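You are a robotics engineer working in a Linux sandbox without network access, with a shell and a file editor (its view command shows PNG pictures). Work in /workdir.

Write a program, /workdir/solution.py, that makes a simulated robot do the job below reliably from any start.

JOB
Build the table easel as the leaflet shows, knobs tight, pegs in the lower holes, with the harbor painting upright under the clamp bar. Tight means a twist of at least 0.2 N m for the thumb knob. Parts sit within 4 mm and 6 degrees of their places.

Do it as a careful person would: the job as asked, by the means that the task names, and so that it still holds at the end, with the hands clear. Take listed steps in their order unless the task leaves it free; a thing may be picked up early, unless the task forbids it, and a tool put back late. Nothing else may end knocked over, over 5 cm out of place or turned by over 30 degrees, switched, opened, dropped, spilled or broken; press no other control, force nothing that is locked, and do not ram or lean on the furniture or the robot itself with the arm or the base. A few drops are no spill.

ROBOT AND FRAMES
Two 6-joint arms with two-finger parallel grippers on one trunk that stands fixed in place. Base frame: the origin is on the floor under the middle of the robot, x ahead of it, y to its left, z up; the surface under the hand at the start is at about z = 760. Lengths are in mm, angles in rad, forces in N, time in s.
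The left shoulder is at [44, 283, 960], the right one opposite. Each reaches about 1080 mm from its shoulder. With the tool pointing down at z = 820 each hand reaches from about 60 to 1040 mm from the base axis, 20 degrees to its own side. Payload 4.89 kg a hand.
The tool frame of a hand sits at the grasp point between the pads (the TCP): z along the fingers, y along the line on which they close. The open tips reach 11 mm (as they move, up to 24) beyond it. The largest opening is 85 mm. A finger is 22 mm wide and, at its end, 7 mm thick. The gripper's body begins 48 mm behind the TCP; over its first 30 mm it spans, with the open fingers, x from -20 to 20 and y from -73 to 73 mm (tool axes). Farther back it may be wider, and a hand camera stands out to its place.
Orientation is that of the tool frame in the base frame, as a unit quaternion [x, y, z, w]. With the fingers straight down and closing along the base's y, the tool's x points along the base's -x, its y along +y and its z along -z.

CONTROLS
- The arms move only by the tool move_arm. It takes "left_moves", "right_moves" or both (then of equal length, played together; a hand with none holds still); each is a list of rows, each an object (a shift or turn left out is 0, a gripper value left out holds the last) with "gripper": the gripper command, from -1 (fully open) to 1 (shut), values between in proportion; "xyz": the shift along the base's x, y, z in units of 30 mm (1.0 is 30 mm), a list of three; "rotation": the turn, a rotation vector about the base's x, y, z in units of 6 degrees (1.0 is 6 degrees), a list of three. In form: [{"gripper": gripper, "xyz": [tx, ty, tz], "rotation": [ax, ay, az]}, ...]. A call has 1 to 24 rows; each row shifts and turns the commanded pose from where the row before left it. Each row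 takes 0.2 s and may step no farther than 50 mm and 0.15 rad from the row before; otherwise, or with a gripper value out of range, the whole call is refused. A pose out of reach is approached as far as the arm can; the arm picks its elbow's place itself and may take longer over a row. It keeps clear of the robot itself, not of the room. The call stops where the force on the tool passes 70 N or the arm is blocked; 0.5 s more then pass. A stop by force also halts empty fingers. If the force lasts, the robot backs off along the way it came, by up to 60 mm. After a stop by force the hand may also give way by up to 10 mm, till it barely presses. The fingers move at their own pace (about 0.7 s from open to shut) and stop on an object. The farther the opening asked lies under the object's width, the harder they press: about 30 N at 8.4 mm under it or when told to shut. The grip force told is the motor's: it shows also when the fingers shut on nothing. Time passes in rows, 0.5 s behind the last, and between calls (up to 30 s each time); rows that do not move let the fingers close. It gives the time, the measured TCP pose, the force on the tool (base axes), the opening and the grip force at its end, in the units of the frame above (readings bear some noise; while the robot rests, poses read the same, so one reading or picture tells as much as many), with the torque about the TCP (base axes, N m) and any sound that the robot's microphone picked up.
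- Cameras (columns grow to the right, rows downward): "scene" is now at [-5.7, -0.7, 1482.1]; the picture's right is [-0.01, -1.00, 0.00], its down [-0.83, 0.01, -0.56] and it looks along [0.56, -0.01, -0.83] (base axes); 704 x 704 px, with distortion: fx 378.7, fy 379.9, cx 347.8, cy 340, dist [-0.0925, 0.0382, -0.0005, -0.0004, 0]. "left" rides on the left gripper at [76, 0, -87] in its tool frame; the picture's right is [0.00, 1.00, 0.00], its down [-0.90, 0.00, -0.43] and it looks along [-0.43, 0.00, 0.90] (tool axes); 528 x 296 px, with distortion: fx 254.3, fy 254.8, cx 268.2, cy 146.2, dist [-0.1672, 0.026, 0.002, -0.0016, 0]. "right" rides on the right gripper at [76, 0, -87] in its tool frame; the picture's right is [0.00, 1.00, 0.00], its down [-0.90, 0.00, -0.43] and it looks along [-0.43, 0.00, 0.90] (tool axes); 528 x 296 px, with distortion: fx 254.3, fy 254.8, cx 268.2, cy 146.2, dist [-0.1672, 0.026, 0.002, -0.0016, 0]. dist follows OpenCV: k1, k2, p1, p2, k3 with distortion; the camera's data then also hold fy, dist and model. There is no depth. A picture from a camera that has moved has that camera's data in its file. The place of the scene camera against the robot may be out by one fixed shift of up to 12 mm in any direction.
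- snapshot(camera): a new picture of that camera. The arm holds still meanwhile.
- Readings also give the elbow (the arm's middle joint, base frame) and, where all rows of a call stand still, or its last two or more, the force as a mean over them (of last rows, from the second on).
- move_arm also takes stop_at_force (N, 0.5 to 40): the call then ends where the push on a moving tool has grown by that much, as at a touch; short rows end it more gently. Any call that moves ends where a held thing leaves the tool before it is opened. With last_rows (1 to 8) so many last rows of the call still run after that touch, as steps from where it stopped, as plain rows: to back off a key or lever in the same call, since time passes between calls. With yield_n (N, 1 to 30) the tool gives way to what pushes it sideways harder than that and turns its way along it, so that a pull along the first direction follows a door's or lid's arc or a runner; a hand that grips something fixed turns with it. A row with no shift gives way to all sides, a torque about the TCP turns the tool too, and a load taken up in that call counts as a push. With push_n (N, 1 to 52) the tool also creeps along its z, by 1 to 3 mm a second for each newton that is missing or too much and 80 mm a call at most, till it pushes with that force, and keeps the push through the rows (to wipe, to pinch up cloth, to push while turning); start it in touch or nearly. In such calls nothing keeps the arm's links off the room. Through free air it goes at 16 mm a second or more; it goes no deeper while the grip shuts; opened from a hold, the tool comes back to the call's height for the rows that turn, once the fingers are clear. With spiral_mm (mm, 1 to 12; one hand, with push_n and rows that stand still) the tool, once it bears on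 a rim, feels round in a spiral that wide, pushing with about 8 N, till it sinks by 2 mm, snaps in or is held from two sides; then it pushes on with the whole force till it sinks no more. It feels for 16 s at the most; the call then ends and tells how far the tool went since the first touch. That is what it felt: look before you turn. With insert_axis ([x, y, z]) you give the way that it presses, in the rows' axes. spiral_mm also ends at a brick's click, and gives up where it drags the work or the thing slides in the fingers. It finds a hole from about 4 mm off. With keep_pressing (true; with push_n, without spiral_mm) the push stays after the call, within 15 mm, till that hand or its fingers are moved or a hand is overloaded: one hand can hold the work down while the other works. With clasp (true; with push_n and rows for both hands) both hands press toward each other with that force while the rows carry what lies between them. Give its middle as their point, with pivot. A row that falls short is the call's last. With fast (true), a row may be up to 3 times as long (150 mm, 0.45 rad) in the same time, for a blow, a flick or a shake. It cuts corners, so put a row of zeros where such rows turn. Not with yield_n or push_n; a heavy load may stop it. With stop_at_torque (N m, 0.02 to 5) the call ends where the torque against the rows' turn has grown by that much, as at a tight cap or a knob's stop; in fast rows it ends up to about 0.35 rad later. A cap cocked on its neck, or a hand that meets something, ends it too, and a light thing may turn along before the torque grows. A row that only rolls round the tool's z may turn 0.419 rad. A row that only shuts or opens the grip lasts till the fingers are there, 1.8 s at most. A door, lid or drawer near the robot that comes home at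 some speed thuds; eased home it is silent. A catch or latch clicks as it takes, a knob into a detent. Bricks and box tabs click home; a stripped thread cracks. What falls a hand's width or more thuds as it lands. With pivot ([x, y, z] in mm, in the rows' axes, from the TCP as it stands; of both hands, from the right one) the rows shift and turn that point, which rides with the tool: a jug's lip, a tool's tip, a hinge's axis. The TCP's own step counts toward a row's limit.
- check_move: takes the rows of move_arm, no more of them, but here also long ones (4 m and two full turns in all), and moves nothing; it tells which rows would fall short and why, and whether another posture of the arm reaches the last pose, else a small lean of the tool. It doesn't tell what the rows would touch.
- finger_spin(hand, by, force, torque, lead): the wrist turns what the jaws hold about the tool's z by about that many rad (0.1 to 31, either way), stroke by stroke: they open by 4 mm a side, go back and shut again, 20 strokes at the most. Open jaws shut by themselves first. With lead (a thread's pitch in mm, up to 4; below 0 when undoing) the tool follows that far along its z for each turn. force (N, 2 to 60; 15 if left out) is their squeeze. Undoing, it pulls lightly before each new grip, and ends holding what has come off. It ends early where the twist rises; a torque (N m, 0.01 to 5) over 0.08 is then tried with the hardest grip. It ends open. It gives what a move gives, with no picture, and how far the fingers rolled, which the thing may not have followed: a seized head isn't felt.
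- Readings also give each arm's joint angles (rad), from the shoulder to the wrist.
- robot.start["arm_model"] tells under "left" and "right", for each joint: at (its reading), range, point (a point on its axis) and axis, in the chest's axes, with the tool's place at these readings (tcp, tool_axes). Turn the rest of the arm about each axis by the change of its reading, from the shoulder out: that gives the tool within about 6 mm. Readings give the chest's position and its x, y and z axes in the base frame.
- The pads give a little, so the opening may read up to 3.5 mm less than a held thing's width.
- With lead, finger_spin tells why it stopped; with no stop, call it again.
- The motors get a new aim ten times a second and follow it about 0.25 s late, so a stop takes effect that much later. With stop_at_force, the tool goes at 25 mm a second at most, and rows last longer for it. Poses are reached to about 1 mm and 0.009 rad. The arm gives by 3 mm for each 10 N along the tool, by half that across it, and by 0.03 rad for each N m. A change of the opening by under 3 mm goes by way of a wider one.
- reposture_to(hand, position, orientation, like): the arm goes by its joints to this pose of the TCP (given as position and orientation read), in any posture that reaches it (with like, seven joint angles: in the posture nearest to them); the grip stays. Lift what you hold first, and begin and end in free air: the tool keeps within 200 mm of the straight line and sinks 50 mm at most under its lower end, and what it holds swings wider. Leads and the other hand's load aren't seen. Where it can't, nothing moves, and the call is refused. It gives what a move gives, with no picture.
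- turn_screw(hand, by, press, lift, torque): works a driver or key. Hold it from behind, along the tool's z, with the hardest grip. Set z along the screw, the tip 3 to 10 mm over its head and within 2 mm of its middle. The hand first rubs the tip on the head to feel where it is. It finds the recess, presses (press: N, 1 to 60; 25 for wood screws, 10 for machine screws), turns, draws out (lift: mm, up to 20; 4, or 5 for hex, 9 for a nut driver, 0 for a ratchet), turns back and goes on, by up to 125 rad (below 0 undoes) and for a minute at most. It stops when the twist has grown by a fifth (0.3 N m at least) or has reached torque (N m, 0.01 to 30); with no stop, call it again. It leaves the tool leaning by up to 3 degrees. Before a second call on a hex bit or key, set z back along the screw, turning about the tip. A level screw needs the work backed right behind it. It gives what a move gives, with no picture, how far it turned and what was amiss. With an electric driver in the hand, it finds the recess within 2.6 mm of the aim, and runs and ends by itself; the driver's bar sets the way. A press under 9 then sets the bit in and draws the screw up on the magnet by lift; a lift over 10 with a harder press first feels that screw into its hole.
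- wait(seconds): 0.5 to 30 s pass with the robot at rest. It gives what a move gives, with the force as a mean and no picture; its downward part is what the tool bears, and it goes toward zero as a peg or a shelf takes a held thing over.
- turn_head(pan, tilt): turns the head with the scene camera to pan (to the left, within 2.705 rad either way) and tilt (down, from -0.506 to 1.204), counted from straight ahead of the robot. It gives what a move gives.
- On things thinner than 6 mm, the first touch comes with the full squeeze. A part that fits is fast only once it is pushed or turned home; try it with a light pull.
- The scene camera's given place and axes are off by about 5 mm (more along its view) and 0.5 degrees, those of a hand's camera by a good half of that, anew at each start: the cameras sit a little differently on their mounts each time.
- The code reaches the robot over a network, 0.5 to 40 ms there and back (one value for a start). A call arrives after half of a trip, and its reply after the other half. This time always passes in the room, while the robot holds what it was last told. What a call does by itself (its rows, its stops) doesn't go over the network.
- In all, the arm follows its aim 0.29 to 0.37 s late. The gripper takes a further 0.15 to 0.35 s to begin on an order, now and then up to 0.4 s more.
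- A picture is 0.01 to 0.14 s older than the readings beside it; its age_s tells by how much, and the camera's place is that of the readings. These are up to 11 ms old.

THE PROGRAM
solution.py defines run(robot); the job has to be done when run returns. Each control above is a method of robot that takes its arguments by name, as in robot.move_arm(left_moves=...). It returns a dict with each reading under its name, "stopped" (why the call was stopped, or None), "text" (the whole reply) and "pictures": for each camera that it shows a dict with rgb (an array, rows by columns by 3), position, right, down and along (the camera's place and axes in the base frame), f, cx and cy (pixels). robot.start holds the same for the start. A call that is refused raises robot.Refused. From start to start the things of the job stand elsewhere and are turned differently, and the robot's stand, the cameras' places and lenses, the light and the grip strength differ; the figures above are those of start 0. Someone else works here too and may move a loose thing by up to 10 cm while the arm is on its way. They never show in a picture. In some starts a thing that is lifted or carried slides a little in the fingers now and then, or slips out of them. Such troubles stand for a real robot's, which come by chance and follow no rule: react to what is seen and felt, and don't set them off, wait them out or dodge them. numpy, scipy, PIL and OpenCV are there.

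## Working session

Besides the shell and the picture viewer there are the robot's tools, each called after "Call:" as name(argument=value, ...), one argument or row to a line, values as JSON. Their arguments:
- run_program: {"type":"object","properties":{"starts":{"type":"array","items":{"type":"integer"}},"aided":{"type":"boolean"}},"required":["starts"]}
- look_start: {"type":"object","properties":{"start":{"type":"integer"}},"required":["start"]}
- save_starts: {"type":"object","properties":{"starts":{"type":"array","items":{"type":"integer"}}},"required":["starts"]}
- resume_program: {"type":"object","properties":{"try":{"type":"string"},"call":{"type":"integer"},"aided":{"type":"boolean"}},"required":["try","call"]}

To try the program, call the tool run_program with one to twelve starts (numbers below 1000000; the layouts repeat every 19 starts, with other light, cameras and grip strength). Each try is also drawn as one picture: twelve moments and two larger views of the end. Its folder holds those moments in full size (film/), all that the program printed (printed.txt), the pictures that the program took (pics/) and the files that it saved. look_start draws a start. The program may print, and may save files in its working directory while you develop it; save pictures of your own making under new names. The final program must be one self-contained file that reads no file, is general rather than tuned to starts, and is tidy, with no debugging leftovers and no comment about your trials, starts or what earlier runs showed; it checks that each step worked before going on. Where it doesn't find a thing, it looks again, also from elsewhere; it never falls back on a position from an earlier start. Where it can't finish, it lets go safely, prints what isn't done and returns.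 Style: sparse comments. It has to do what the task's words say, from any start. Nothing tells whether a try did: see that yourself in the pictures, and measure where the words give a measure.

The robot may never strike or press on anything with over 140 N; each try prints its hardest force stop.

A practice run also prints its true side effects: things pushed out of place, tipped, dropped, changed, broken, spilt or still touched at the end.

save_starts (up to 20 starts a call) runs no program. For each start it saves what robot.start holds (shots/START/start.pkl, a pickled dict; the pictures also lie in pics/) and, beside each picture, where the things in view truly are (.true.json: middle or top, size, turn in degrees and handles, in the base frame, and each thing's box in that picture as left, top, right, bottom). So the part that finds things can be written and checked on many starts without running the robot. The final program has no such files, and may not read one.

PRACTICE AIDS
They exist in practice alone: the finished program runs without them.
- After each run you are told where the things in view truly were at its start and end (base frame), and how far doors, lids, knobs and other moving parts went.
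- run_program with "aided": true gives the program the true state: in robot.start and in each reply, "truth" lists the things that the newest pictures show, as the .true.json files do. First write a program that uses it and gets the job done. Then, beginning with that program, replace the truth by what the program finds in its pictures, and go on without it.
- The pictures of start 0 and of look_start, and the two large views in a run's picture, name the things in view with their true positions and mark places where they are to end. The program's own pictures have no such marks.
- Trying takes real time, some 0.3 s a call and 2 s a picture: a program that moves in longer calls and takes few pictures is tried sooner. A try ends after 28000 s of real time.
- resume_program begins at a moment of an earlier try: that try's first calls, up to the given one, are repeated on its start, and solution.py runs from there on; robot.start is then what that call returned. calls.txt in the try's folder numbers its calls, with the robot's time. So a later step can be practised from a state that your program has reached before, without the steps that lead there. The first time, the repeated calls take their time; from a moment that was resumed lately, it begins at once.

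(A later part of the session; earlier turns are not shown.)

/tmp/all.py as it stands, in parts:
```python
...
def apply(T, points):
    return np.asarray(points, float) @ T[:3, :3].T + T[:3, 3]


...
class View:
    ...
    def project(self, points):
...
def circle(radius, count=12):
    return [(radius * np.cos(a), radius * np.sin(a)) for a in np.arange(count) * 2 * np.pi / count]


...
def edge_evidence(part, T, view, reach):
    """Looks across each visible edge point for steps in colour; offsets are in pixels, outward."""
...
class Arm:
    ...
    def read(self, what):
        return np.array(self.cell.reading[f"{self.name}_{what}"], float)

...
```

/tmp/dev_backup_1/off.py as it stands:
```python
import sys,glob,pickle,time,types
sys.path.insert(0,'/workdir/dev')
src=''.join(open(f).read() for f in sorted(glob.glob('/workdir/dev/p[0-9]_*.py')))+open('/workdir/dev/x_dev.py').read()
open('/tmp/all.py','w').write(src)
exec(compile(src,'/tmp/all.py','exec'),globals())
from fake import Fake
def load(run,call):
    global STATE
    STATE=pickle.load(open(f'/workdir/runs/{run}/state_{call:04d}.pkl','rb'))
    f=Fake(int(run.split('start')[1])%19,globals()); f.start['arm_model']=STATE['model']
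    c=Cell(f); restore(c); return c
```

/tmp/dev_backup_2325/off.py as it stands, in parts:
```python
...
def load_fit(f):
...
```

View /workdir/runs/013_start20/film.png

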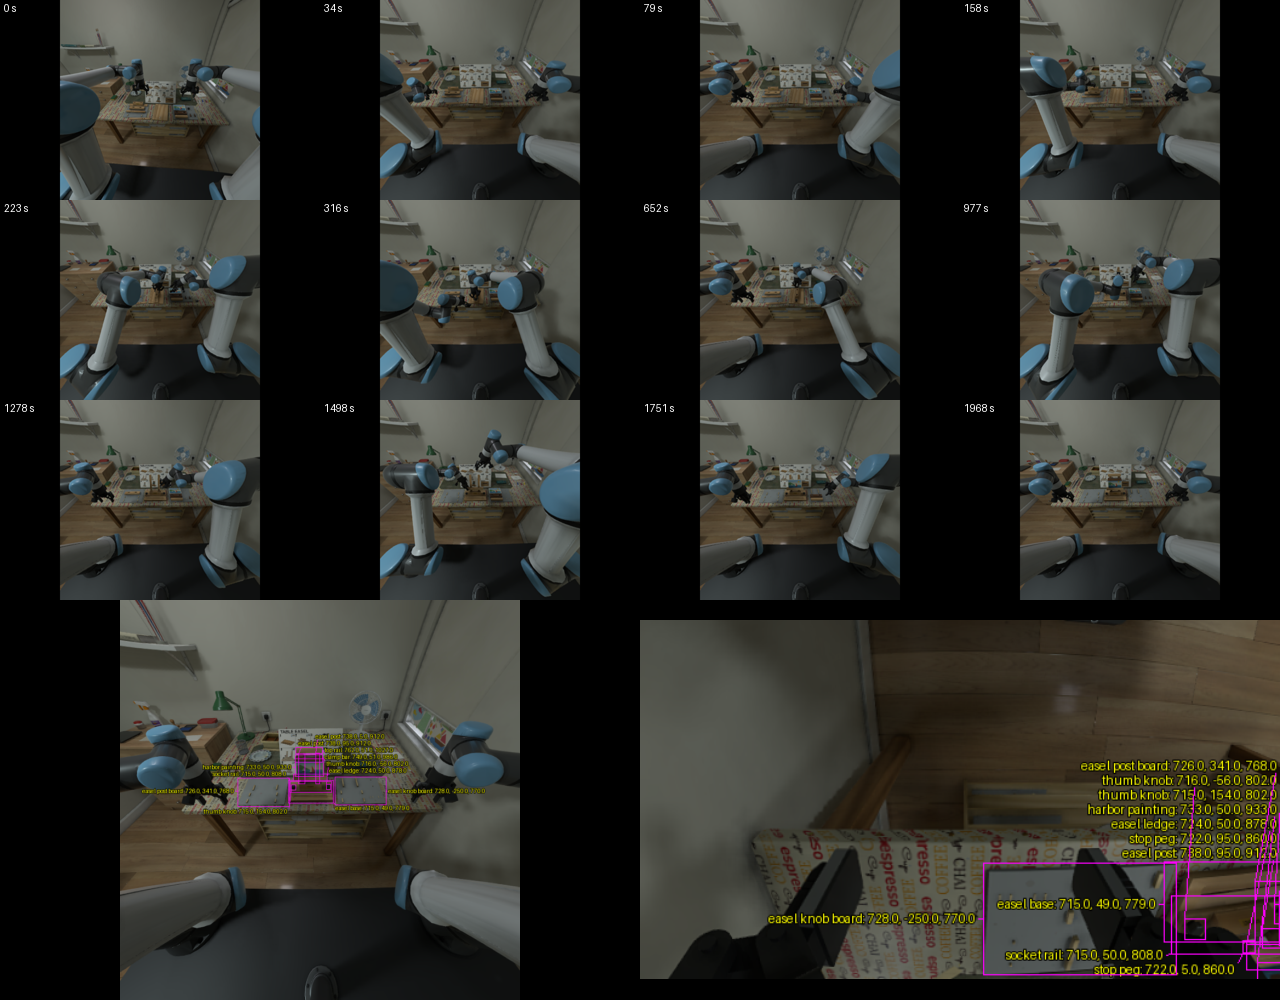

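```bash
cd /workdir; grep -v "^\." runs/013_start35/printed.txt | cut -c1-150 | grep -v "search\|last look\|still" | awk '/checkpoint knob/{p=1} /checkpoint post/{p=0} p' | head -120; echo; grep -v "^\." runs/013_start35/printed.txt | cut -c1-150 | awk '/checkpoint painting/{p=1} /checkpoint clamp/{p=0} p'
```

```text
[110 229s] == checkpoint knob
[118 247s] track base sup 0.65 weak 0.62 len 1754 d=[ 1.2  0.1 -0.1] r=[ 0.  0. -0.]
[128 272s] track knob sup 0.42 weak 0.30 len 501 d=[ 0.2 -2.1  0.3] r=[-5.9 -0.1 -0.1]
[128 272s] rival knob sup 0.51 weak 0.46 len 555 d=[ 0.9 -5.8  1.2] r=[-22.9  -1.1  12.7] 58.09 118.15
[128 272s] plan knob left 1.22 0.00 14.00 [ 0.  0. 33.] r=[  0. 180.   0.]
[139 297s] descent None [1.56 0.16]
[143 302s] shut 27.50 26 [-0.3  0.9  0.5]
[146 306s] == checkpoint lifted knob
[154 322s] grip knob sup 0.41 weak 0.34 len 283 d=[-0.7 -0.2  1.4] r=[0.1 0.1 0. ]
[154 322s] align 1.26 [ 0.72  0.18 44.18] 0.35
[158 326s] grip knob sup 0.42 weak 0.36 len 278 d=[-0.7 -0.5 -0.4] r=[-3.2  5.4 -0. ]
[158 326s] align 1.05 [-0.95 -0.62  8.27] 6.45
[162 329s] grip knob sup 0.35 weak 0.29 len 264 d=[-0.5  0.1  0.5] r=[ 0.1 -0.1  0. ]
[162 329s] align 0.46 [ 0.   -0.71  4.46] 0.43
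[163 331s] == checkpoint aligned knob
[170 344s] touch stopped [ 0.61 -0.33  6.26] [0.4 0.7 0.4]
[171 363s] spin the grip shut on nothing : 1.745
s [747.3 117.7 838.1] 14.06
[175 366s] seat knob sup 0.32 weak 0.25 len 168 d=[1.1 2.2 5.9] r=[-0. -0. -0.]
[183 382s] track base sup 0.70 weak 0.67 len 1852 d=[ 0.2 -0.5 -0.6] r=[ 0.   0.1 -0. ]
[183 382s] seat knob sup 0.07 weak 0.05 len 264 d=[-1.1  0.7 -0.9] r=[-0.  0. -0.]
[184 383s] == checkpoint trouble
[190 395s] track base sup 0.70 weak 0.67 len 1854 d=[ 0.9 -0.2 -0.4] r=[ 0. -0.  0.]
[203 415s] refind knob None [748.3 115.  764.5] r=[0. 0. 0.]
[203 415s] refind knob None [748.3 115.  764.5] r=[0. 0. 0.]
[203 415s] refind knob sup 0.67 weak 0.60 len 398 d=[22.9  1.1 35.8] r=[ 40.8 -60.1 -64. ]
[215 455s] track knob sup 0.25 weak 0.24 len 537 d=[-0.3 -3.6  0.5] r=[-5.7  1.6  0.4]
[215 455s] rival knob sup 0.46 weak 0.41 len 461 d=[ -3.3 -13.9   8. ] r=[ 18.3  93.9 140.3] -30.67 73.79
[215 455s] plan knob left 1.80 0.00 14.00 [ 0.  0. 33.] r=[  0. 180.   0.]
[229 480s] descent None [0.88 0.25]
[233 485s] shut 27.10 26 [ 0.  -0.7  0.5]
[236 489s] == checkpoint lifted knob
[243 501s] grip knob sup 0.43 weak 0.32 len 244 d=[-0.6 -0.4  0.5] r=[-0.7  1.5  0. ]
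[243 501s] align 0.80 [ 1.   -0.79 42.14] 1.45
[248 506s] grip knob sup 0.37 weak 0.29 len 240 d=[-0.5 -0.1 -0.3] r=[-0.1  0.4  0. ]
[248 506s] align 0.63 [ 0.18 -0.38  8.91] 0.43
[249 508s] == checkpoint aligned knob
[256 521s] touch stopped [-0.25 -0.47  5.21] [-0.6 -0.8 -0.1]
[257 586s] spin None : 17.628 [746.9 114.9 827.2] 2.81
[258 649s] spin None : 15.708 [748.2 114.4 825. ] 0.61
[259 687s] spin the twist at the wrist rose to the torque asked for : 4.957
s [747.6 114.6 824.6] 0.21
[263 689s] seat knob sup 0.48 weak 0.41 len 203 d=[-0.8  0.5  1. ] r=[ 0. -0.  0.]
[263 689s] result [-0.81  0.46  0.97] 0.03
[264 691s] == checkpoint knob
[271 709s] track base sup 0.67 weak 0.64 len 2109 d=[-0.3  0.4  0.7] r=[-0.  -0.1  0.1]
[281 733s] track knob sup 0.44 weak 0.30 len 476 d=[0.9 0.2 0.4] r=[ 0.5 -0.6  0.4]
[281 733s] rival knob sup 0.45 weak 0.35 len 489 d=[1.  0.3 0.3] r=[  2.   -0.9 -15. ] 67.07 72.49
[281 733s] plan knob right 1.47 4.17 14.00 [-21.    0.   -5.5] r=[127.3   0.  127.3]
[294 762s] descent None [0.68 0.25]
[296 764s] shut 15.00 13.60 [ 0.1 -0.3  0.8]
[299 768s] == checkpoint lifted knob
[311 791s] grip knob sup 0.53 weak 0.43 len 465 d=[ 1.8  0.1 -0. ] r=[-0.3 -3.3 -0. ]
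[316 800s] grip knob sup 0.49 weak 0.36 len 432 d=[-0.4  0.1  0.2] r=[-0.3 -0.5  0.1]
[321 810s] descent None [1.12 0.17]
[324 813s] shut 27.10 26 [ 0.1 -1.4  0.1]
[336 845s] grip knob sup 0.40 weak 0.38 len 250 d=[4.1 2.  3. ] r=[-0.  -0.2  0. ]
[336 845s] align 5.30 [ 5.14  1.17 46.15] 0.08
[341 849s] grip knob sup 0.37 weak 0.36 len 223 d=[-0.1 -0.1  0.9] r=[ 0. -0. -0.]
[341 849s] align 0.79 [ 0.54 -0.57  9.8 ] 0.08
[342 851s] == checkpoint aligned knob
[348 862s] touch stopped [-0.36 -0.15 10.6 ] [-0.2 -0.2  0.7]
[349 883s] spin the grip shut on nothing : 2.094
s [749.1 -90.6 828.5] 7.20
[353 885s] seat knob sup 0.03 weak 0.01 len 101 d=[-0.   0.8  6.3] r=[-0. -0. -0.]
[362 909s] track base sup 0.76 weak 0.70 len 1795 d=[-0.   0.2 -0. ] r=[ 0.   0.1 -0.1]
[362 909s] seat knob sup 0.08 weak 0.04 len 212 d=[-1.3  1.6 -2.8] r=[-0.  0.  0.]
[363 911s] == checkpoint trouble
[369 926s] track base sup 0.66 weak 0.67 len 2217 d=[-0.2 -0.2  0.2] r=[ 0.  -0.1 -0.1]
[382 946s] refind knob None [751.9 -94.6 764.5] r=[0. 0. 0.]
[382 946s] refind knob None [751.9 -94.6 764.5] r=[0. 0. 0.]
[382 946s] refind knob sup 0.37 weak 0.28 len 481 d=[-62.5  48.8  24.3] r=[117.6 105.7  31.6]
[392 980s] track knob sup 0.23 weak 0.20 len 389 d=[-2.6  0.1 -1.2] r=[ 1.1 -4.  -0.1]
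[392 980s] rival knob sup 0.25 weak 0.22 len 377 d=[-2.3  6.2  0.1] r=[ 13.8  40.8 -80.5] -27.45 -19.49
[436 1072s] refind knob None [751.9 -94.6 764.5] r=[0. 0. 0.]
[436 1072s] refind knob None [751.9 -94.6 764.5] r=[0. 0. 0.]
[436 1072s] refind knob None [751.9 -94.6 764.5] r=[0. 0. 0.]
[478 1175s] refind knob None [751.9 -94.6 764.5] r=[0. 0. 0.]
[478 1175s] refind knob None [751.9 -94.6 764.5] r=[0. 0. 0.]
[478 1175s] refind knob None [751.9 -94.6 764.5] r=[0. 0. 0.]
Trying again: the knob is not to be found.
[479 1200s] == checkpoint trouble
[485 1214s] track base sup 0.68 weak 0.67 len 2149 d=[-0.4 -0.  -0. ] r=[-0. -0.  0.]
[498 1235s] refind knob None [751.9 -94.6 764.5] r=[0. 0. 0.]
[498 1235s] refind knob None [751.9 -94.6 764.5] r=[0. 0. 0.]
[498 1235s] refind knob sup 0.40 weak 0.34 len 444 d=[-55.9  62.2   4.2] r=[106.7 102.7  40.7]
[507 1260s] track knob sup 0.00 weak 0.00 len 0 d=[0. 0. 0.] r=[0. 0. 0.]
[507 1260s] rival knob sup 0.00 weak 0.00 len 0 d=[-0.5 -6.8 18.5] r=[-139.7    1.3   -3.6] 0.00 0.00
[550 1348s] refind knob None [751.9 -94.6 764.5] r=[0. 0. 0.]
[550 1348s] refind knob None [751.9 -94.6 764.5] r=[0. 0. 0.]
[550 1348s] refind knob None [751.9 -94.6 764.5] r=[0. 0. 0.]
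[592 1450s] refind knob None [751.9 -94.6 764.5] r=[0. 0. 0.]
[592 1450s] refind knob None [751.9 -94.6 764.5] r=[0. 0. 0.]
[592 1450s] refind knob sup 0.37 weak 0.33 len 233 d=[-227.8 -171.1   38. ] r=[   3.  -154.   -76.2]
[602 1500s] track knob sup 0.02 weak 0.01 len 616 d=[-0.9  0.8  0.2] r=[-0.3  0.6  0. ]
[602 1500s] rival knob sup 0.03 weak 0.02 len 455 d=[-15.7   3.7  10. ] r=[-20.7  82.6 -37.1] -196.42 -124.56
Trying again: the knob is not to be found.
[602 1500s] GAVE UP the knob is not in its place

[950 2123s] == checkpoint painting
[958 2141s] track base sup 0.69 weak 0.62 len 1019 d=[-0.2  0.6  0.7] r=[ 0.   0.  -0.1]
[958 2141s] track post sup 0.74 weak 0.72 len 487 d=[ 0.  -2.6 -0.1] r=[-0.4  0.1 -0. ]
[958 2141s] track post sup 0.81 weak 0.79 len 495 d=[-0.6 -0.9 -0.4] r=[ 0.1 -0.1 -0.3]
[964 2154s] track painting sup 0.73 weak 0.54 len 2511 d=[ 0.4  0.3 -0.4] r=[0.4 0.8 0.3]
[964 2154s] rival painting sup 0.73 weak 0.54 len 2511 d=[ 0.4  0.3 -0.4] r=[0.4 0.8 0.3] 1575.32 1575.99
[964 2154s] plan painting right 1.10 2.00 12.00 [94.5  0.   2. ] r=[ 69.3 -69.3 -69.3]
[969 2168s] last look painting sup 0.73 weak 0.65 len 1018 d=[-1.3  0.   0.1] r=[ 0.4 -0.6 -0. ]
[973 2172s] last look painting sup 0.73 weak 0.63 len 1009 d=[-0.4  0.2 -0. ] r=[0.2 0.1 0. ]
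[977 2180s] scoop down stopped [  0.03 -10.96  -2.62] [-0.2 -0.1  1.4]
[979 2184s] scoop in None [ 0.13  2.54 -0.92] [ 0.2 -0.6  0.3]
[983 2186s] scoop shut 9.70 [ 0.7 -0.4  1.9]
[984 2191s] scoop up 3.70 [-0.1 -0.3 -0.5]
[987 2195s] == checkpoint lifted painting
[999 2222s] grip painting sup 0.71 weak 0.66 len 1223 d=[ 2.2 -1.8  1.3] r=[-0.3  0.8 -0.7]
[1005 2239s] grip painting sup 0.72 weak 0.68 len 968 d=[-0.2  0.1  0.6] r=[ 0.1  0.5 -0. ]
[1011 2250s] descent None [1.08 0.23]
[1014 2253s] shut 4.00 4 [ 1.2 -0.6 -0.2]
[1027 2289s] grip painting sup 0.62 weak 0.61 len 667 d=[ 0.4  0.3 -0.4] r=[0.  0.  0.1]
[1027 2289s] still post sup 0.75 weak 0.75 len 305 d=[-0.3 -0.4 -0. ] r=[-0. -0. -0.]
[1027 2289s] still post sup 0.77 weak 0.77 len 356 d=[ 0.4 -0.1 -0. ] r=[-0.1  0.   0. ]
[1027 2289s] align 0.76 [ 1.94 -1.42 42.41] 0.60
[1032 2294s] grip painting sup 0.80 weak 0.80 len 603 d=[ 1.6  1.3 -0. ] r=[0.  0.1 3.8]
[1032 2294s] still post sup 0.76 weak 0.76 len 275 d=[-0.1 -0.2 -0. ] r=[-0.  0. -0.]
[1032 2294s] still post sup 0.80 weak 0.80 len 280 d=[ 0.2 -0.2  0. ] r=[-0.  0.  0.]
[1032 2294s] align 2.01 [ 1.47  0.25 10.39] 3.87
[1036 2297s] grip painting sup 0.75 weak 0.75 len 685 d=[-1.  -0.2 -0. ] r=[ 0.  -0.  -2.1]
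[1036 2297s] still post sup 0.77 weak 0.77 len 265 d=[-0.1 -0.1  0. ] r=[-0.  0. -0.]
[1036 2297s] still post sup 0.78 weak 0.77 len 276 d=[ 0.1 -0.1  0. ] r=[-0.  0.  0.]
[1036 2297s] align 1.06 [-1.27 -0.21  4.77] 1.98
[1041 2301s] grip painting sup 0.74 weak 0.66 len 689 d=[ 6.  -3.5  0.1] r=[-0.   0.1  1.3]
[1041 2301s] still post sup 0.76 weak 0.76 len 266 d=[-0.1 -0.1 -0. ] r=[-0.  0. -0.]
[1041 2301s] still post sup 0.77 weak 0.77 len 264 d=[0.1 0.  0. ] r=[-0.  0.  0.]
[1041 2301s] align 6.96 [ 5.94 -1.4   1.06] 1.09
[1044 2305s] == checkpoint aligned painting
[1046 2309s] enter 0.00 0 None [ 0.17 -0.03 -6.69] [ 0.5  0.1 -0.4] [0.02 0.01 0.01]
[1047 2313s] home stopped [ 0.07 -0.75 -6.37] [ 0.5 -0.3  0.2] [-0.03 -0.03  0.04]
[1055 2319s] seat painting sup 0.81 weak 0.53 len 734 d=[-0.5  1.2 -0.9] r=[-0.1 -0.5  0.6]
[1055 2319s] result [-0.53  1.15  0.88] 0.79
```

```bash
cd /workdir; grep -v "^\." runs/013_start22/printed.txt | cut -c1-150 | grep -v "search\|last look\|rival" | awk '/checkpoint peg/{p=1} /did not go in/{p=0} p' | head -80; for s in 20 32 35; do echo $s; grep -h "enter\|Trying\|STOP\|SOUND\|home\|result" runs/013_start$s/printed.txt | cut -c1-110 | awk '{print}' | grep -c enter; grep -h "Trying\|STOP\|SOUND" runs/013_start$s/printed.txt | cut -c1-150; done
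```

```text
[382 1034s] == checkpoint peg
[391 1057s] track base sup 0.75 weak 0.72 len 1372 d=[ 0.3  0.3 -0.2] r=[ 0. -0.  0.]
[391 1057s] track post sup 0.79 weak 0.68 len 727 d=[-0.8 -0.4  0.7] r=[ 0.   0.1 -0.4]
[398 1072s] track peg sup 0.72 weak 0.64 len 373 d=[ 0.2 -0.4  0. ] r=[ 0.6 -0.2 -0.8]
[398 1072s] plan peg right 1.70 0.43 14.00 [  0.  -22.   22.3] r=[-115.2  115.2   22.4]
[409 1089s] descent None [0.74 0.27]
[414 1094s] shut 14.80 15 [ 0.5  0.4 -0.8]
[417 1098s] == checkpoint lifted peg
[423 1110s] grip peg sup 0.60 weak 0.40 len 217 d=[0.4 0.8 0.7] r=[-2.  -0.   1.7]
[423 1110s] still post sup 0.83 weak 0.78 len 447 d=[-0.1  0.1 -0.2] r=[-0. -0.  0.]
[423 1110s] align 1.15 [ 1.27  2.17 41.02] 2.43
[428 1115s] grip peg sup 0.66 weak 0.52 len 213 d=[-0.2  0.4 -0.1] r=[ 0.3 -0.1  0.8]
[428 1115s] still post sup 0.82 weak 0.74 len 430 d=[-0.  0.  0.] r=[-0. -0.  0.]
[428 1115s] align 0.40 [-0.02  0.26  9.06] 0.64
[429 1117s] == checkpoint aligned peg
[433 1123s] enter 0.00 0 stopped [ 0.12 -0.61 -4.92] [ 0.8  0.2 -0.1] [-0.01  0.01 -0.01]
[435 1127s] home stopped [ 0.39  0.13 -1.22] [-0.3 -0.6 -0.7] [0.03 0.01 0.01]
[443 1133s] seat peg sup 0.65 weak 0.57 len 201 d=[ 0.3  0.6 -1.4] r=[ 0.7 -0.1 -0.5]
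[443 1133s] result [ 0.27 -1.43 -0.61] 0.83
[444 1135s] == checkpoint peg
[452 1153s] track base sup 0.69 weak 0.65 len 1887 d=[ 0.5  1.  -0.2] r=[-0.  -0.  -0.1]
[452 1153s] track post sup 0.79 weak 0.73 len 691 d=[ 0.  -0.7  0.9] r=[-0.   0.1  0.1]
[460 1174s] track peg sup 0.83 weak 0.73 len 355 d=[ 0.1 -0.  -0.3] r=[ 1.2 -0.  -0.9]
[460 1174s] plan peg right 1.51 0.87 14.00 [  0.  -22.5  23.6] r=[-115.2  115.2   22.4]
[473 1200s] descent None [1.36 0.25]
[475 1203s] shut 14.90 15 [ 0.3  0.  -0.8]
[478 1206s] == checkpoint lifted peg
[487 1233s] grip peg sup 0.55 weak 0.48 len 194 d=[-0.4 -0.7  0.2] r=[-2.3  0.  -1. ]
[487 1233s] still post sup 0.84 weak 0.81 len 463 d=[-0.4 -1.6 -0. ] r=[-0.  0. -0.]
[487 1233s] align 0.95 [ 0.03 -0.78 39.8 ] 2.79
[491 1236s] grip peg sup 0.61 weak 0.55 len 143 d=[ 0.6 -0.5 -0.4] r=[-5.  -0.  -3.3]
[491 1236s] still post sup 0.82 weak 0.75 len 455 d=[ 0.1 -0.3  0. ] r=[-0.  0. -0.]
[491 1236s] align 0.74 [ 0.5  -1.01  9.45] 5.95
[492 1238s] == checkpoint aligned peg
[496 1244s] enter 0.00 0 stopped [ 0.29 -0.24 -1.36] [-0.9 -0.3  0.7] [-0.01  0.03 -0.01]
[499 1248s] enter 0.90 0 stopped [ 0.49 -0.41 -1.51] [-1.2 -0.1  0.3] [ 0.01  0.02 -0.01]
[503 1254s] enter 0.90 1 stopped [-0.31  1.54 -1.06] [-0.4 -0.5 -0.2] [-0.01  0.   -0.02]
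[509 1261s] enter 0.90 2 stopped [-0.41  0.09 -1.48] [-0.9 -0.2  0.5] [-0.02  0.09 -0.03]
[515 1268s] enter 0.90 3 stopped [-1.11  0.46 -1.28] [-0.9  0.9  0. ] [0.   0.02 0.04]
[521 1276s] enter 0.90 4 stopped [-1.   -1.43 -1.5 ] [-1.1  0.8  0.1] [0.   0.01 0.  ]
[527 1283s] enter 0.90 5 stopped [-0.45 -0.31 -1.45] [-1.2 -0.1  0. ] [0.   0.02 0.01]
[533 1291s] enter 1.80 0 stopped [ 0.89 -0.58 -1.65] [-0.3  0.1  0.1] [-0.03  0.06 -0.02]
[539 1299s] enter 1.80 1 stopped [ 1.28  0.69 -1.39] [-1.4 -0.8  0.2] [-0.03  0.05 -0.07]
[542 1303s] enter 1.80 2 stopped [ 0.28  1.46 -1.2 ] [-1.1  0.2 -0.1] [ 0.01  0.07 -0.02]
[548 1311s] enter 1.80 3 stopped [-0.64  1.49 -1.29] [-1.  -0.2  0.1] [-0.02  0.02 -0.02]
[551 1315s] enter 1.80 4 stopped [-2.03  0.64 -1.47] [ 0.1 -0.2 -0.9] [-0.01  0.04 -0.04]
[554 1319s] enter 1.80 5 stopped [-1.82 -1.11 -1.45] [-0.3 -0.6  0.6] [0.01 0.04 0.  ]
[559 1326s] enter 1.80 6 stopped [-2.02 -1.23 -1.37] [-1.3 -0.1 -0.8] [ 0.    0.08 -0.03]
[564 1332s] enter 1.80 7 stopped [-0.22 -1.51 -1.89] [-1.3 -1.  -0.5] [-0.01  0.05 -0.05]
[570 1340s] enter 1.80 8 stopped [-0.13 -1.89 -2.07] [-1.6  0.9 -0.4] [-0.01  0.02 -0.02]
[576 1348s] enter 1.80 9 stopped [ 1.57 -2.1  -2.05] [-0.5  0.7 -0.7] [ 0.02  0.01 -0.02]
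20
15
32
10
Trying again: the knob cannot be grasped where it lies.
Trying again: the knob cannot be grasped where it lies.
Trying again: the knob cannot be grasped where it lies.
[200 524s] STOP move_arm stopped in row 10 (right hand): the held thing left the tool; the commanded pose is now the measured one
Trying again: the knob slipped out of the fingers.
Trying again: the top rail slipped out of the fingers.
[849 1868s] STOP move_arm stopped in row 1 (left hand): the held thing left the tool; the commanded pose is now the measured one
Trying again: the left hand did not arrive (stopped in row 1 (left hand): the held thing left the tool; the commanded pose is now the measured one).
35
14
Trying again: the knob is not to be found.
Trying again: the knob is not to be found.
```

```bash
cd /workdir; ls runs/013_start35/ | grep jpg | grep "_1[01].jpg" | tr '\n' ' '; python - <<'E'
import cv2,numpy as np
R='/workdir/runs/013_start35/'
fs=['fit_0154_grip_11.jpg','fit_0162_grip_11.jpg','fit_0336_grip_10.jpg','fit_0341_grip_10.jpg']
import glob
ims=[]
for f in fs:
    g=glob.glob(R+f[:13]+'*.jpg')[0]; ims.append(cv2.imread(g))
print([i.shape for i in ims])
cv2.imwrite('/tmp/m.png',cv2.resize(np.vstack(ims),None,fx=.75,fy=.75,interpolation=cv2.INTER_AREA))
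E
```

```text
fit_0128_rival_11.jpg fit_0128_track_11.jpg fit_0133_lastlook_11.jpg fit_0137_lastlook_11.jpg fit_0154_grip_11.jpg fit_0158_grip_11.jpg fit_0162_grip_11.jpg fit_0175_seat_11.jpg fit_0183_seat_11.jpg fit_0203_refind_11.jpg fit_0215_rival_11.jpg fit_0215_track_11.jpg fit_0220_lastlook_11.jpg fit_0224_lastlook_11.jpg fit_0243_grip_11.jpg fit_0248_grip_11.jpg fit_0263_seat_11.jpg fit_0281_rival_10.jpg fit_0281_track_10.jpg fit_0286_lastlook_10.jpg fit_0290_lastlook_10.jpg fit_0311_grip_10.jpg fit_0316_grip_10.jpg fit_0336_grip_10.jpg fit_0341_grip_10.jpg fit_0353_seat_10.jpg fit_0362_seat_10.jpg fit_0382_refind_10.jpg fit_0392_rival_10.jpg fit_0392_track_10.jpg fit_0498_refind_10.jpg fit_0507_rival_10.jpg fit_0507_track_10.jpg fit_0592_refind_10.jpg fit_0602_rival_10.jpg fit_0602_track_10.jpg fit_1188_review_10.jpg fit_1188_review_11.jpg [(592, 2112, 3), (592, 2112, 3), (592, 2112, 3), (592, 2112, 3)]
```

View /tmp/m.png

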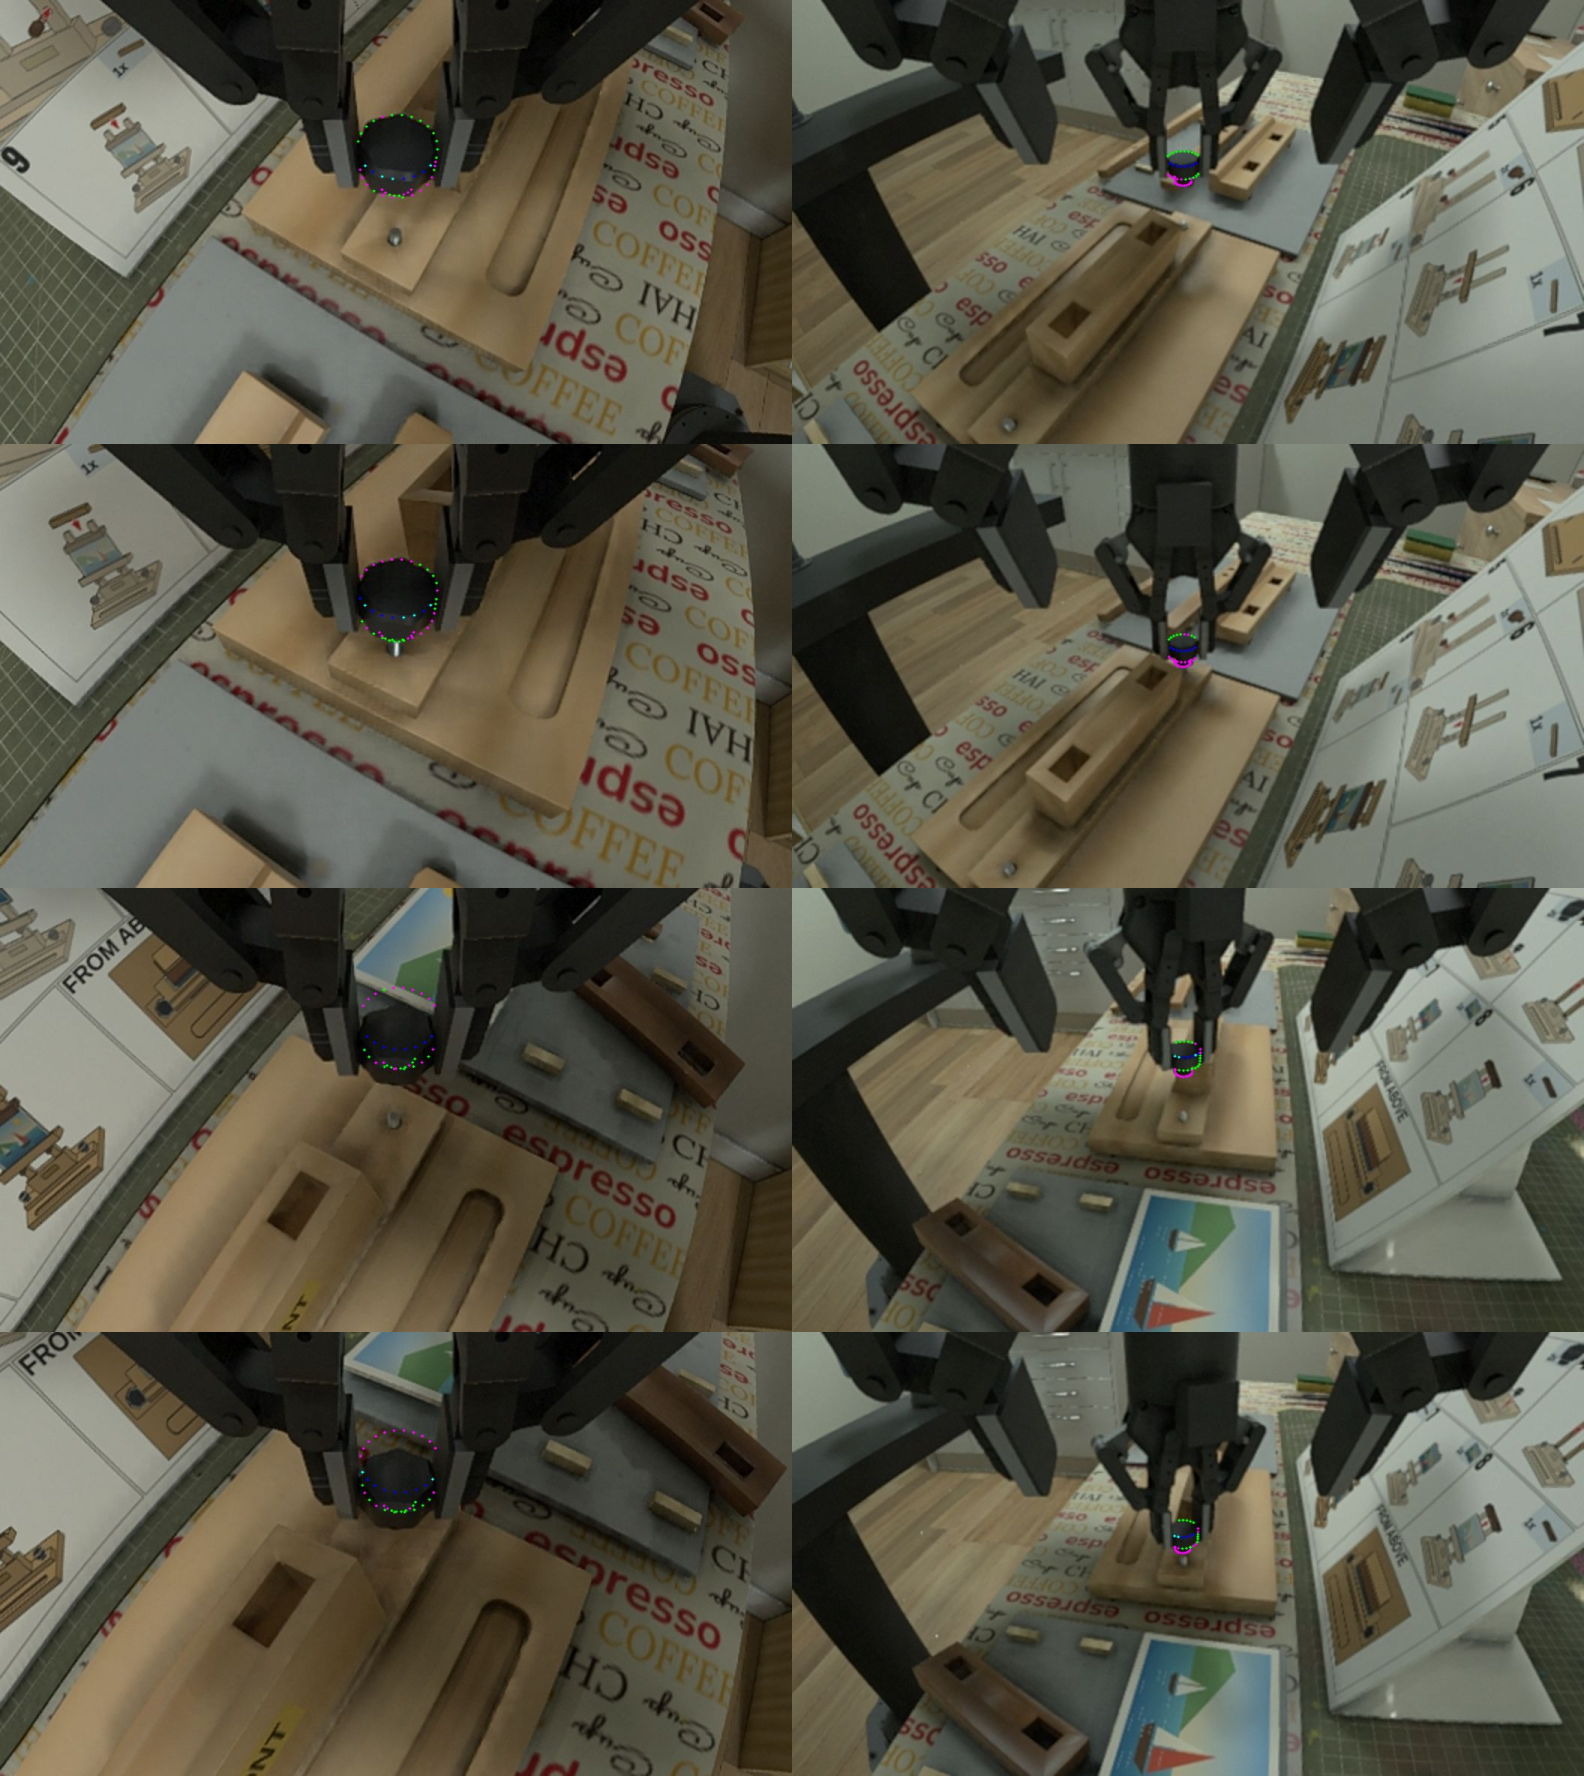

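```bash
cd /workdir; export OMP_NUM_THREADS=1; cat > /workdir/dev/zoom.py <<'E'
def crop(p,T,v,half=24,size=300,dots=True,gamma=0.6):
    c=v.project(apply(T,p.shape.middle)); d=np.linalg.norm(v.eye-apply(T,p.shape.middle)); h=half*v.K[0,0]/d; k=size/(2*h)
    M=np.array([[k,0,-k*(c[0]-h)],[0,k,-k*(c[1]-h)]])
    im=cv2.warpAffine(np.clip(255*(v.rgb/255.)**gamma*1.1,0,255).astype(np.uint8),M,(size,size),flags=cv2.INTER_CUBIC)
    e=edge_evidence(p,T,v,2.5) if dots else None
    if e is not None:
        uv=v.project(apply(T,e[0]))@M[:,:2].T+M[:,2]
        m=(e[4]*np.exp(-.5*(e[3]/np.maximum(1,.6/e[2])[:,None])**2)).max(1)
        for q,kk,r in zip(uv,m,e[5]): cv2.circle(im,tuple(int(t) for t in np.round(q*16)),18,((0,255,0) if r else (0,255,255)) if kk>.4 else ((255,0,255) if r else (0,0,255)),-1,cv2.LINE_AA,4)
    return im[::-1,::-1]
def sheet(ims,cols,f='/tmp/m.png'):
    ims=list(ims); ims+=[ims[0]*0]*(-len(ims)%cols)
    cv2.imwrite(f,np.vstack([np.hstack(ims[i:i+cols]) for i in range(0,len(ims),cols)])[:,:,::-1])
E
cat > /tmp/t8.py <<'E'
exec(open('/workdir/dev/off.py').read()); exec(open('/workdir/dev/zoom.py').read())
ims=[]
for f in ['35/fit_0154_grip_11','35/fit_0128_rival_11','35/fit_0311_grip_10','35/fit_0316_grip_10','35/fit_0281_rival_10','35/fit_0215_rival_11','35/fit_0392_track_10','35/fit_0263_seat_11','32/fit_0264_grip_10','32/fit_0287_grip_10']:
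    g=glob.glob('/workdir/runs/013_start'+f[:-2]+'*.pkl')[0]
    p,vs,a=load_fit(g)
    ims+=[crop(p,p.T,v,size=260) for v in vs]
sheet(ims,6)
E
python /tmp/t8.py
```

```text
(no output)
```

View /tmp/m.png

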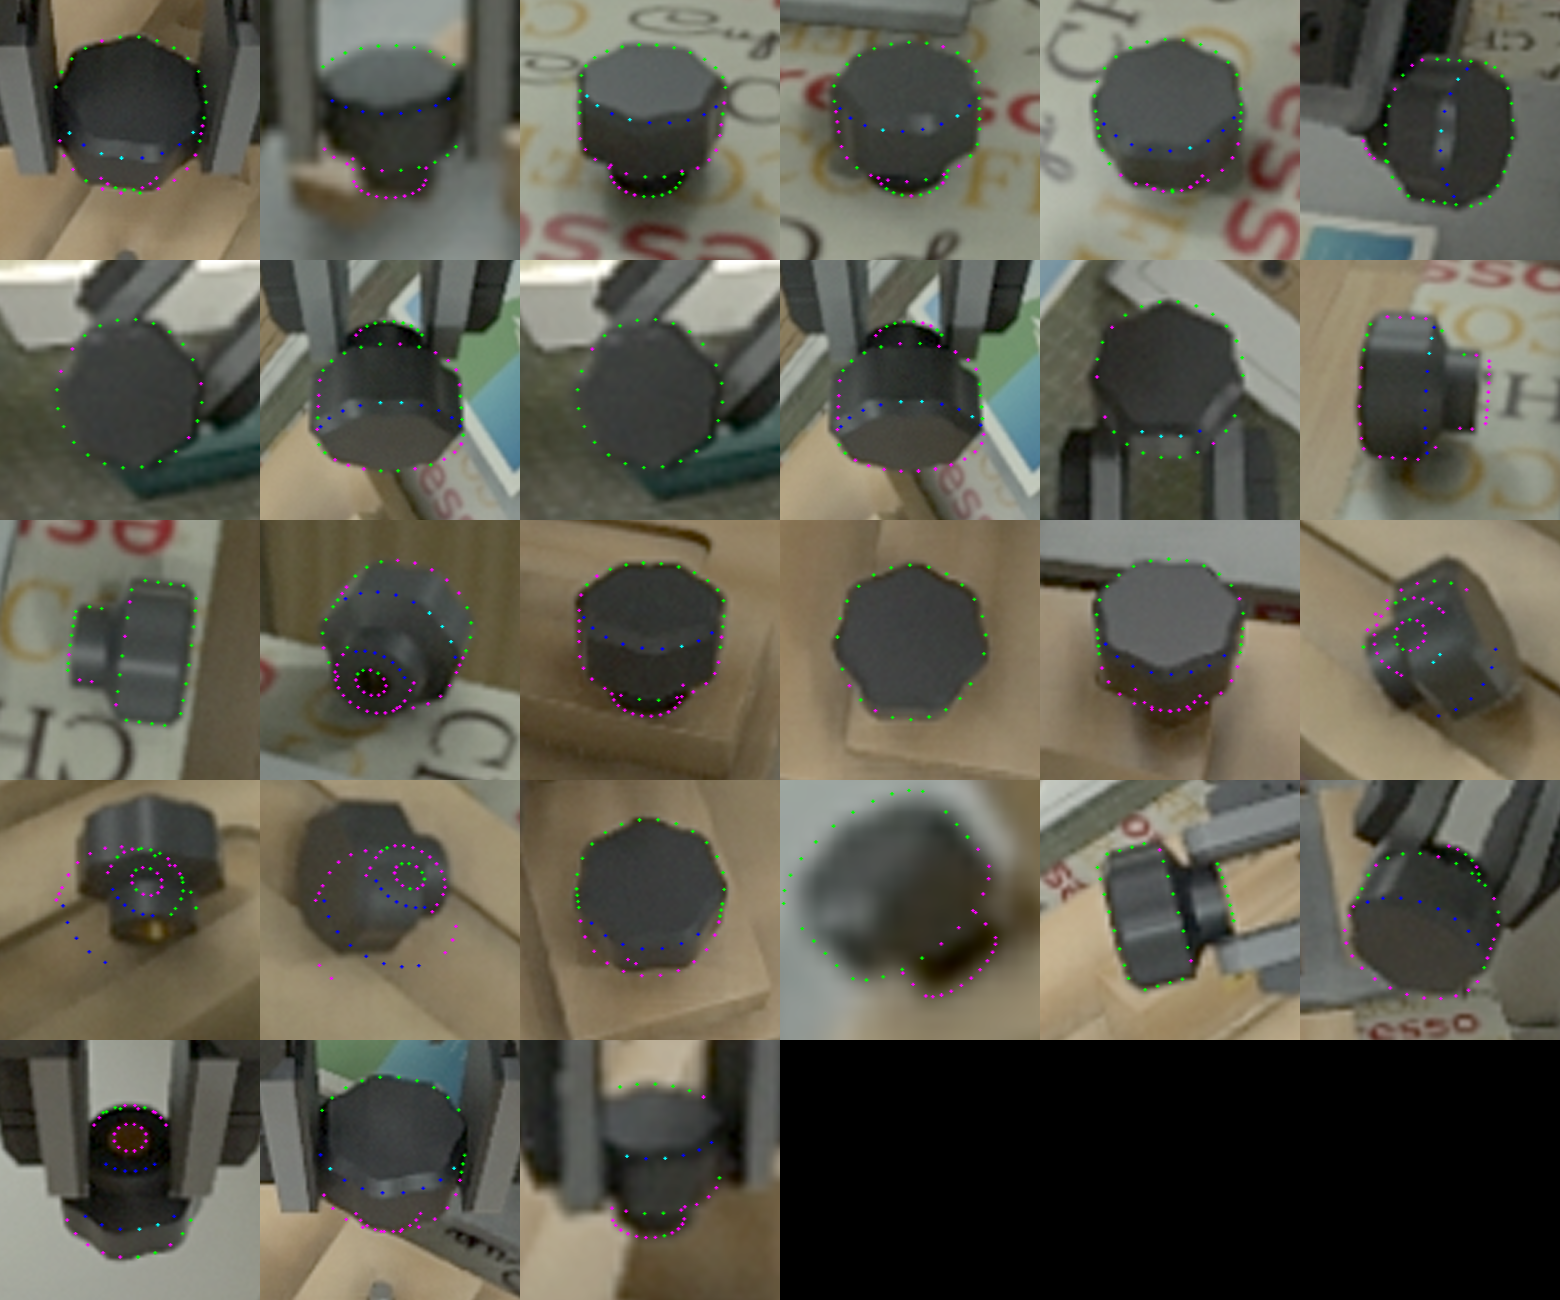

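```bash
cd /workdir; export OMP_NUM_THREADS=1; cat > /tmp/t8.py <<'E'
exec(open('/workdir/dev/off.py').read()); exec(open('/workdir/dev/zoom.py').read())
ims=[]
for f in ['22/fit_0423_grip','22/fit_0428_grip','22/fit_0487_grip','22/fit_0491_grip']:
    g=glob.glob('/workdir/runs/013_start'+f+'*.pkl')[0]
    p,vs,a=load_fit(g)
    ims+=[crop(p,p.T,v,half=32,size=390) for v in vs]
top=np.vstack([np.hstack(ims[:4]),np.hstack(ims[4:])])[:,:,::-1]
R='/workdir/runs/013_start35/'
b=[cv2.imread(glob.glob(R+'fit_%s*.jpg'%k)[0]) for k in ('1036_grip','1041_grip')]
b=cv2.resize(np.vstack(b),(1560,874),interpolation=cv2.INTER_AREA)
cv2.imwrite('/tmp/m.png',np.vstack([top,b]))
E
python /tmp/t8.py
```

```text
(no output)
```

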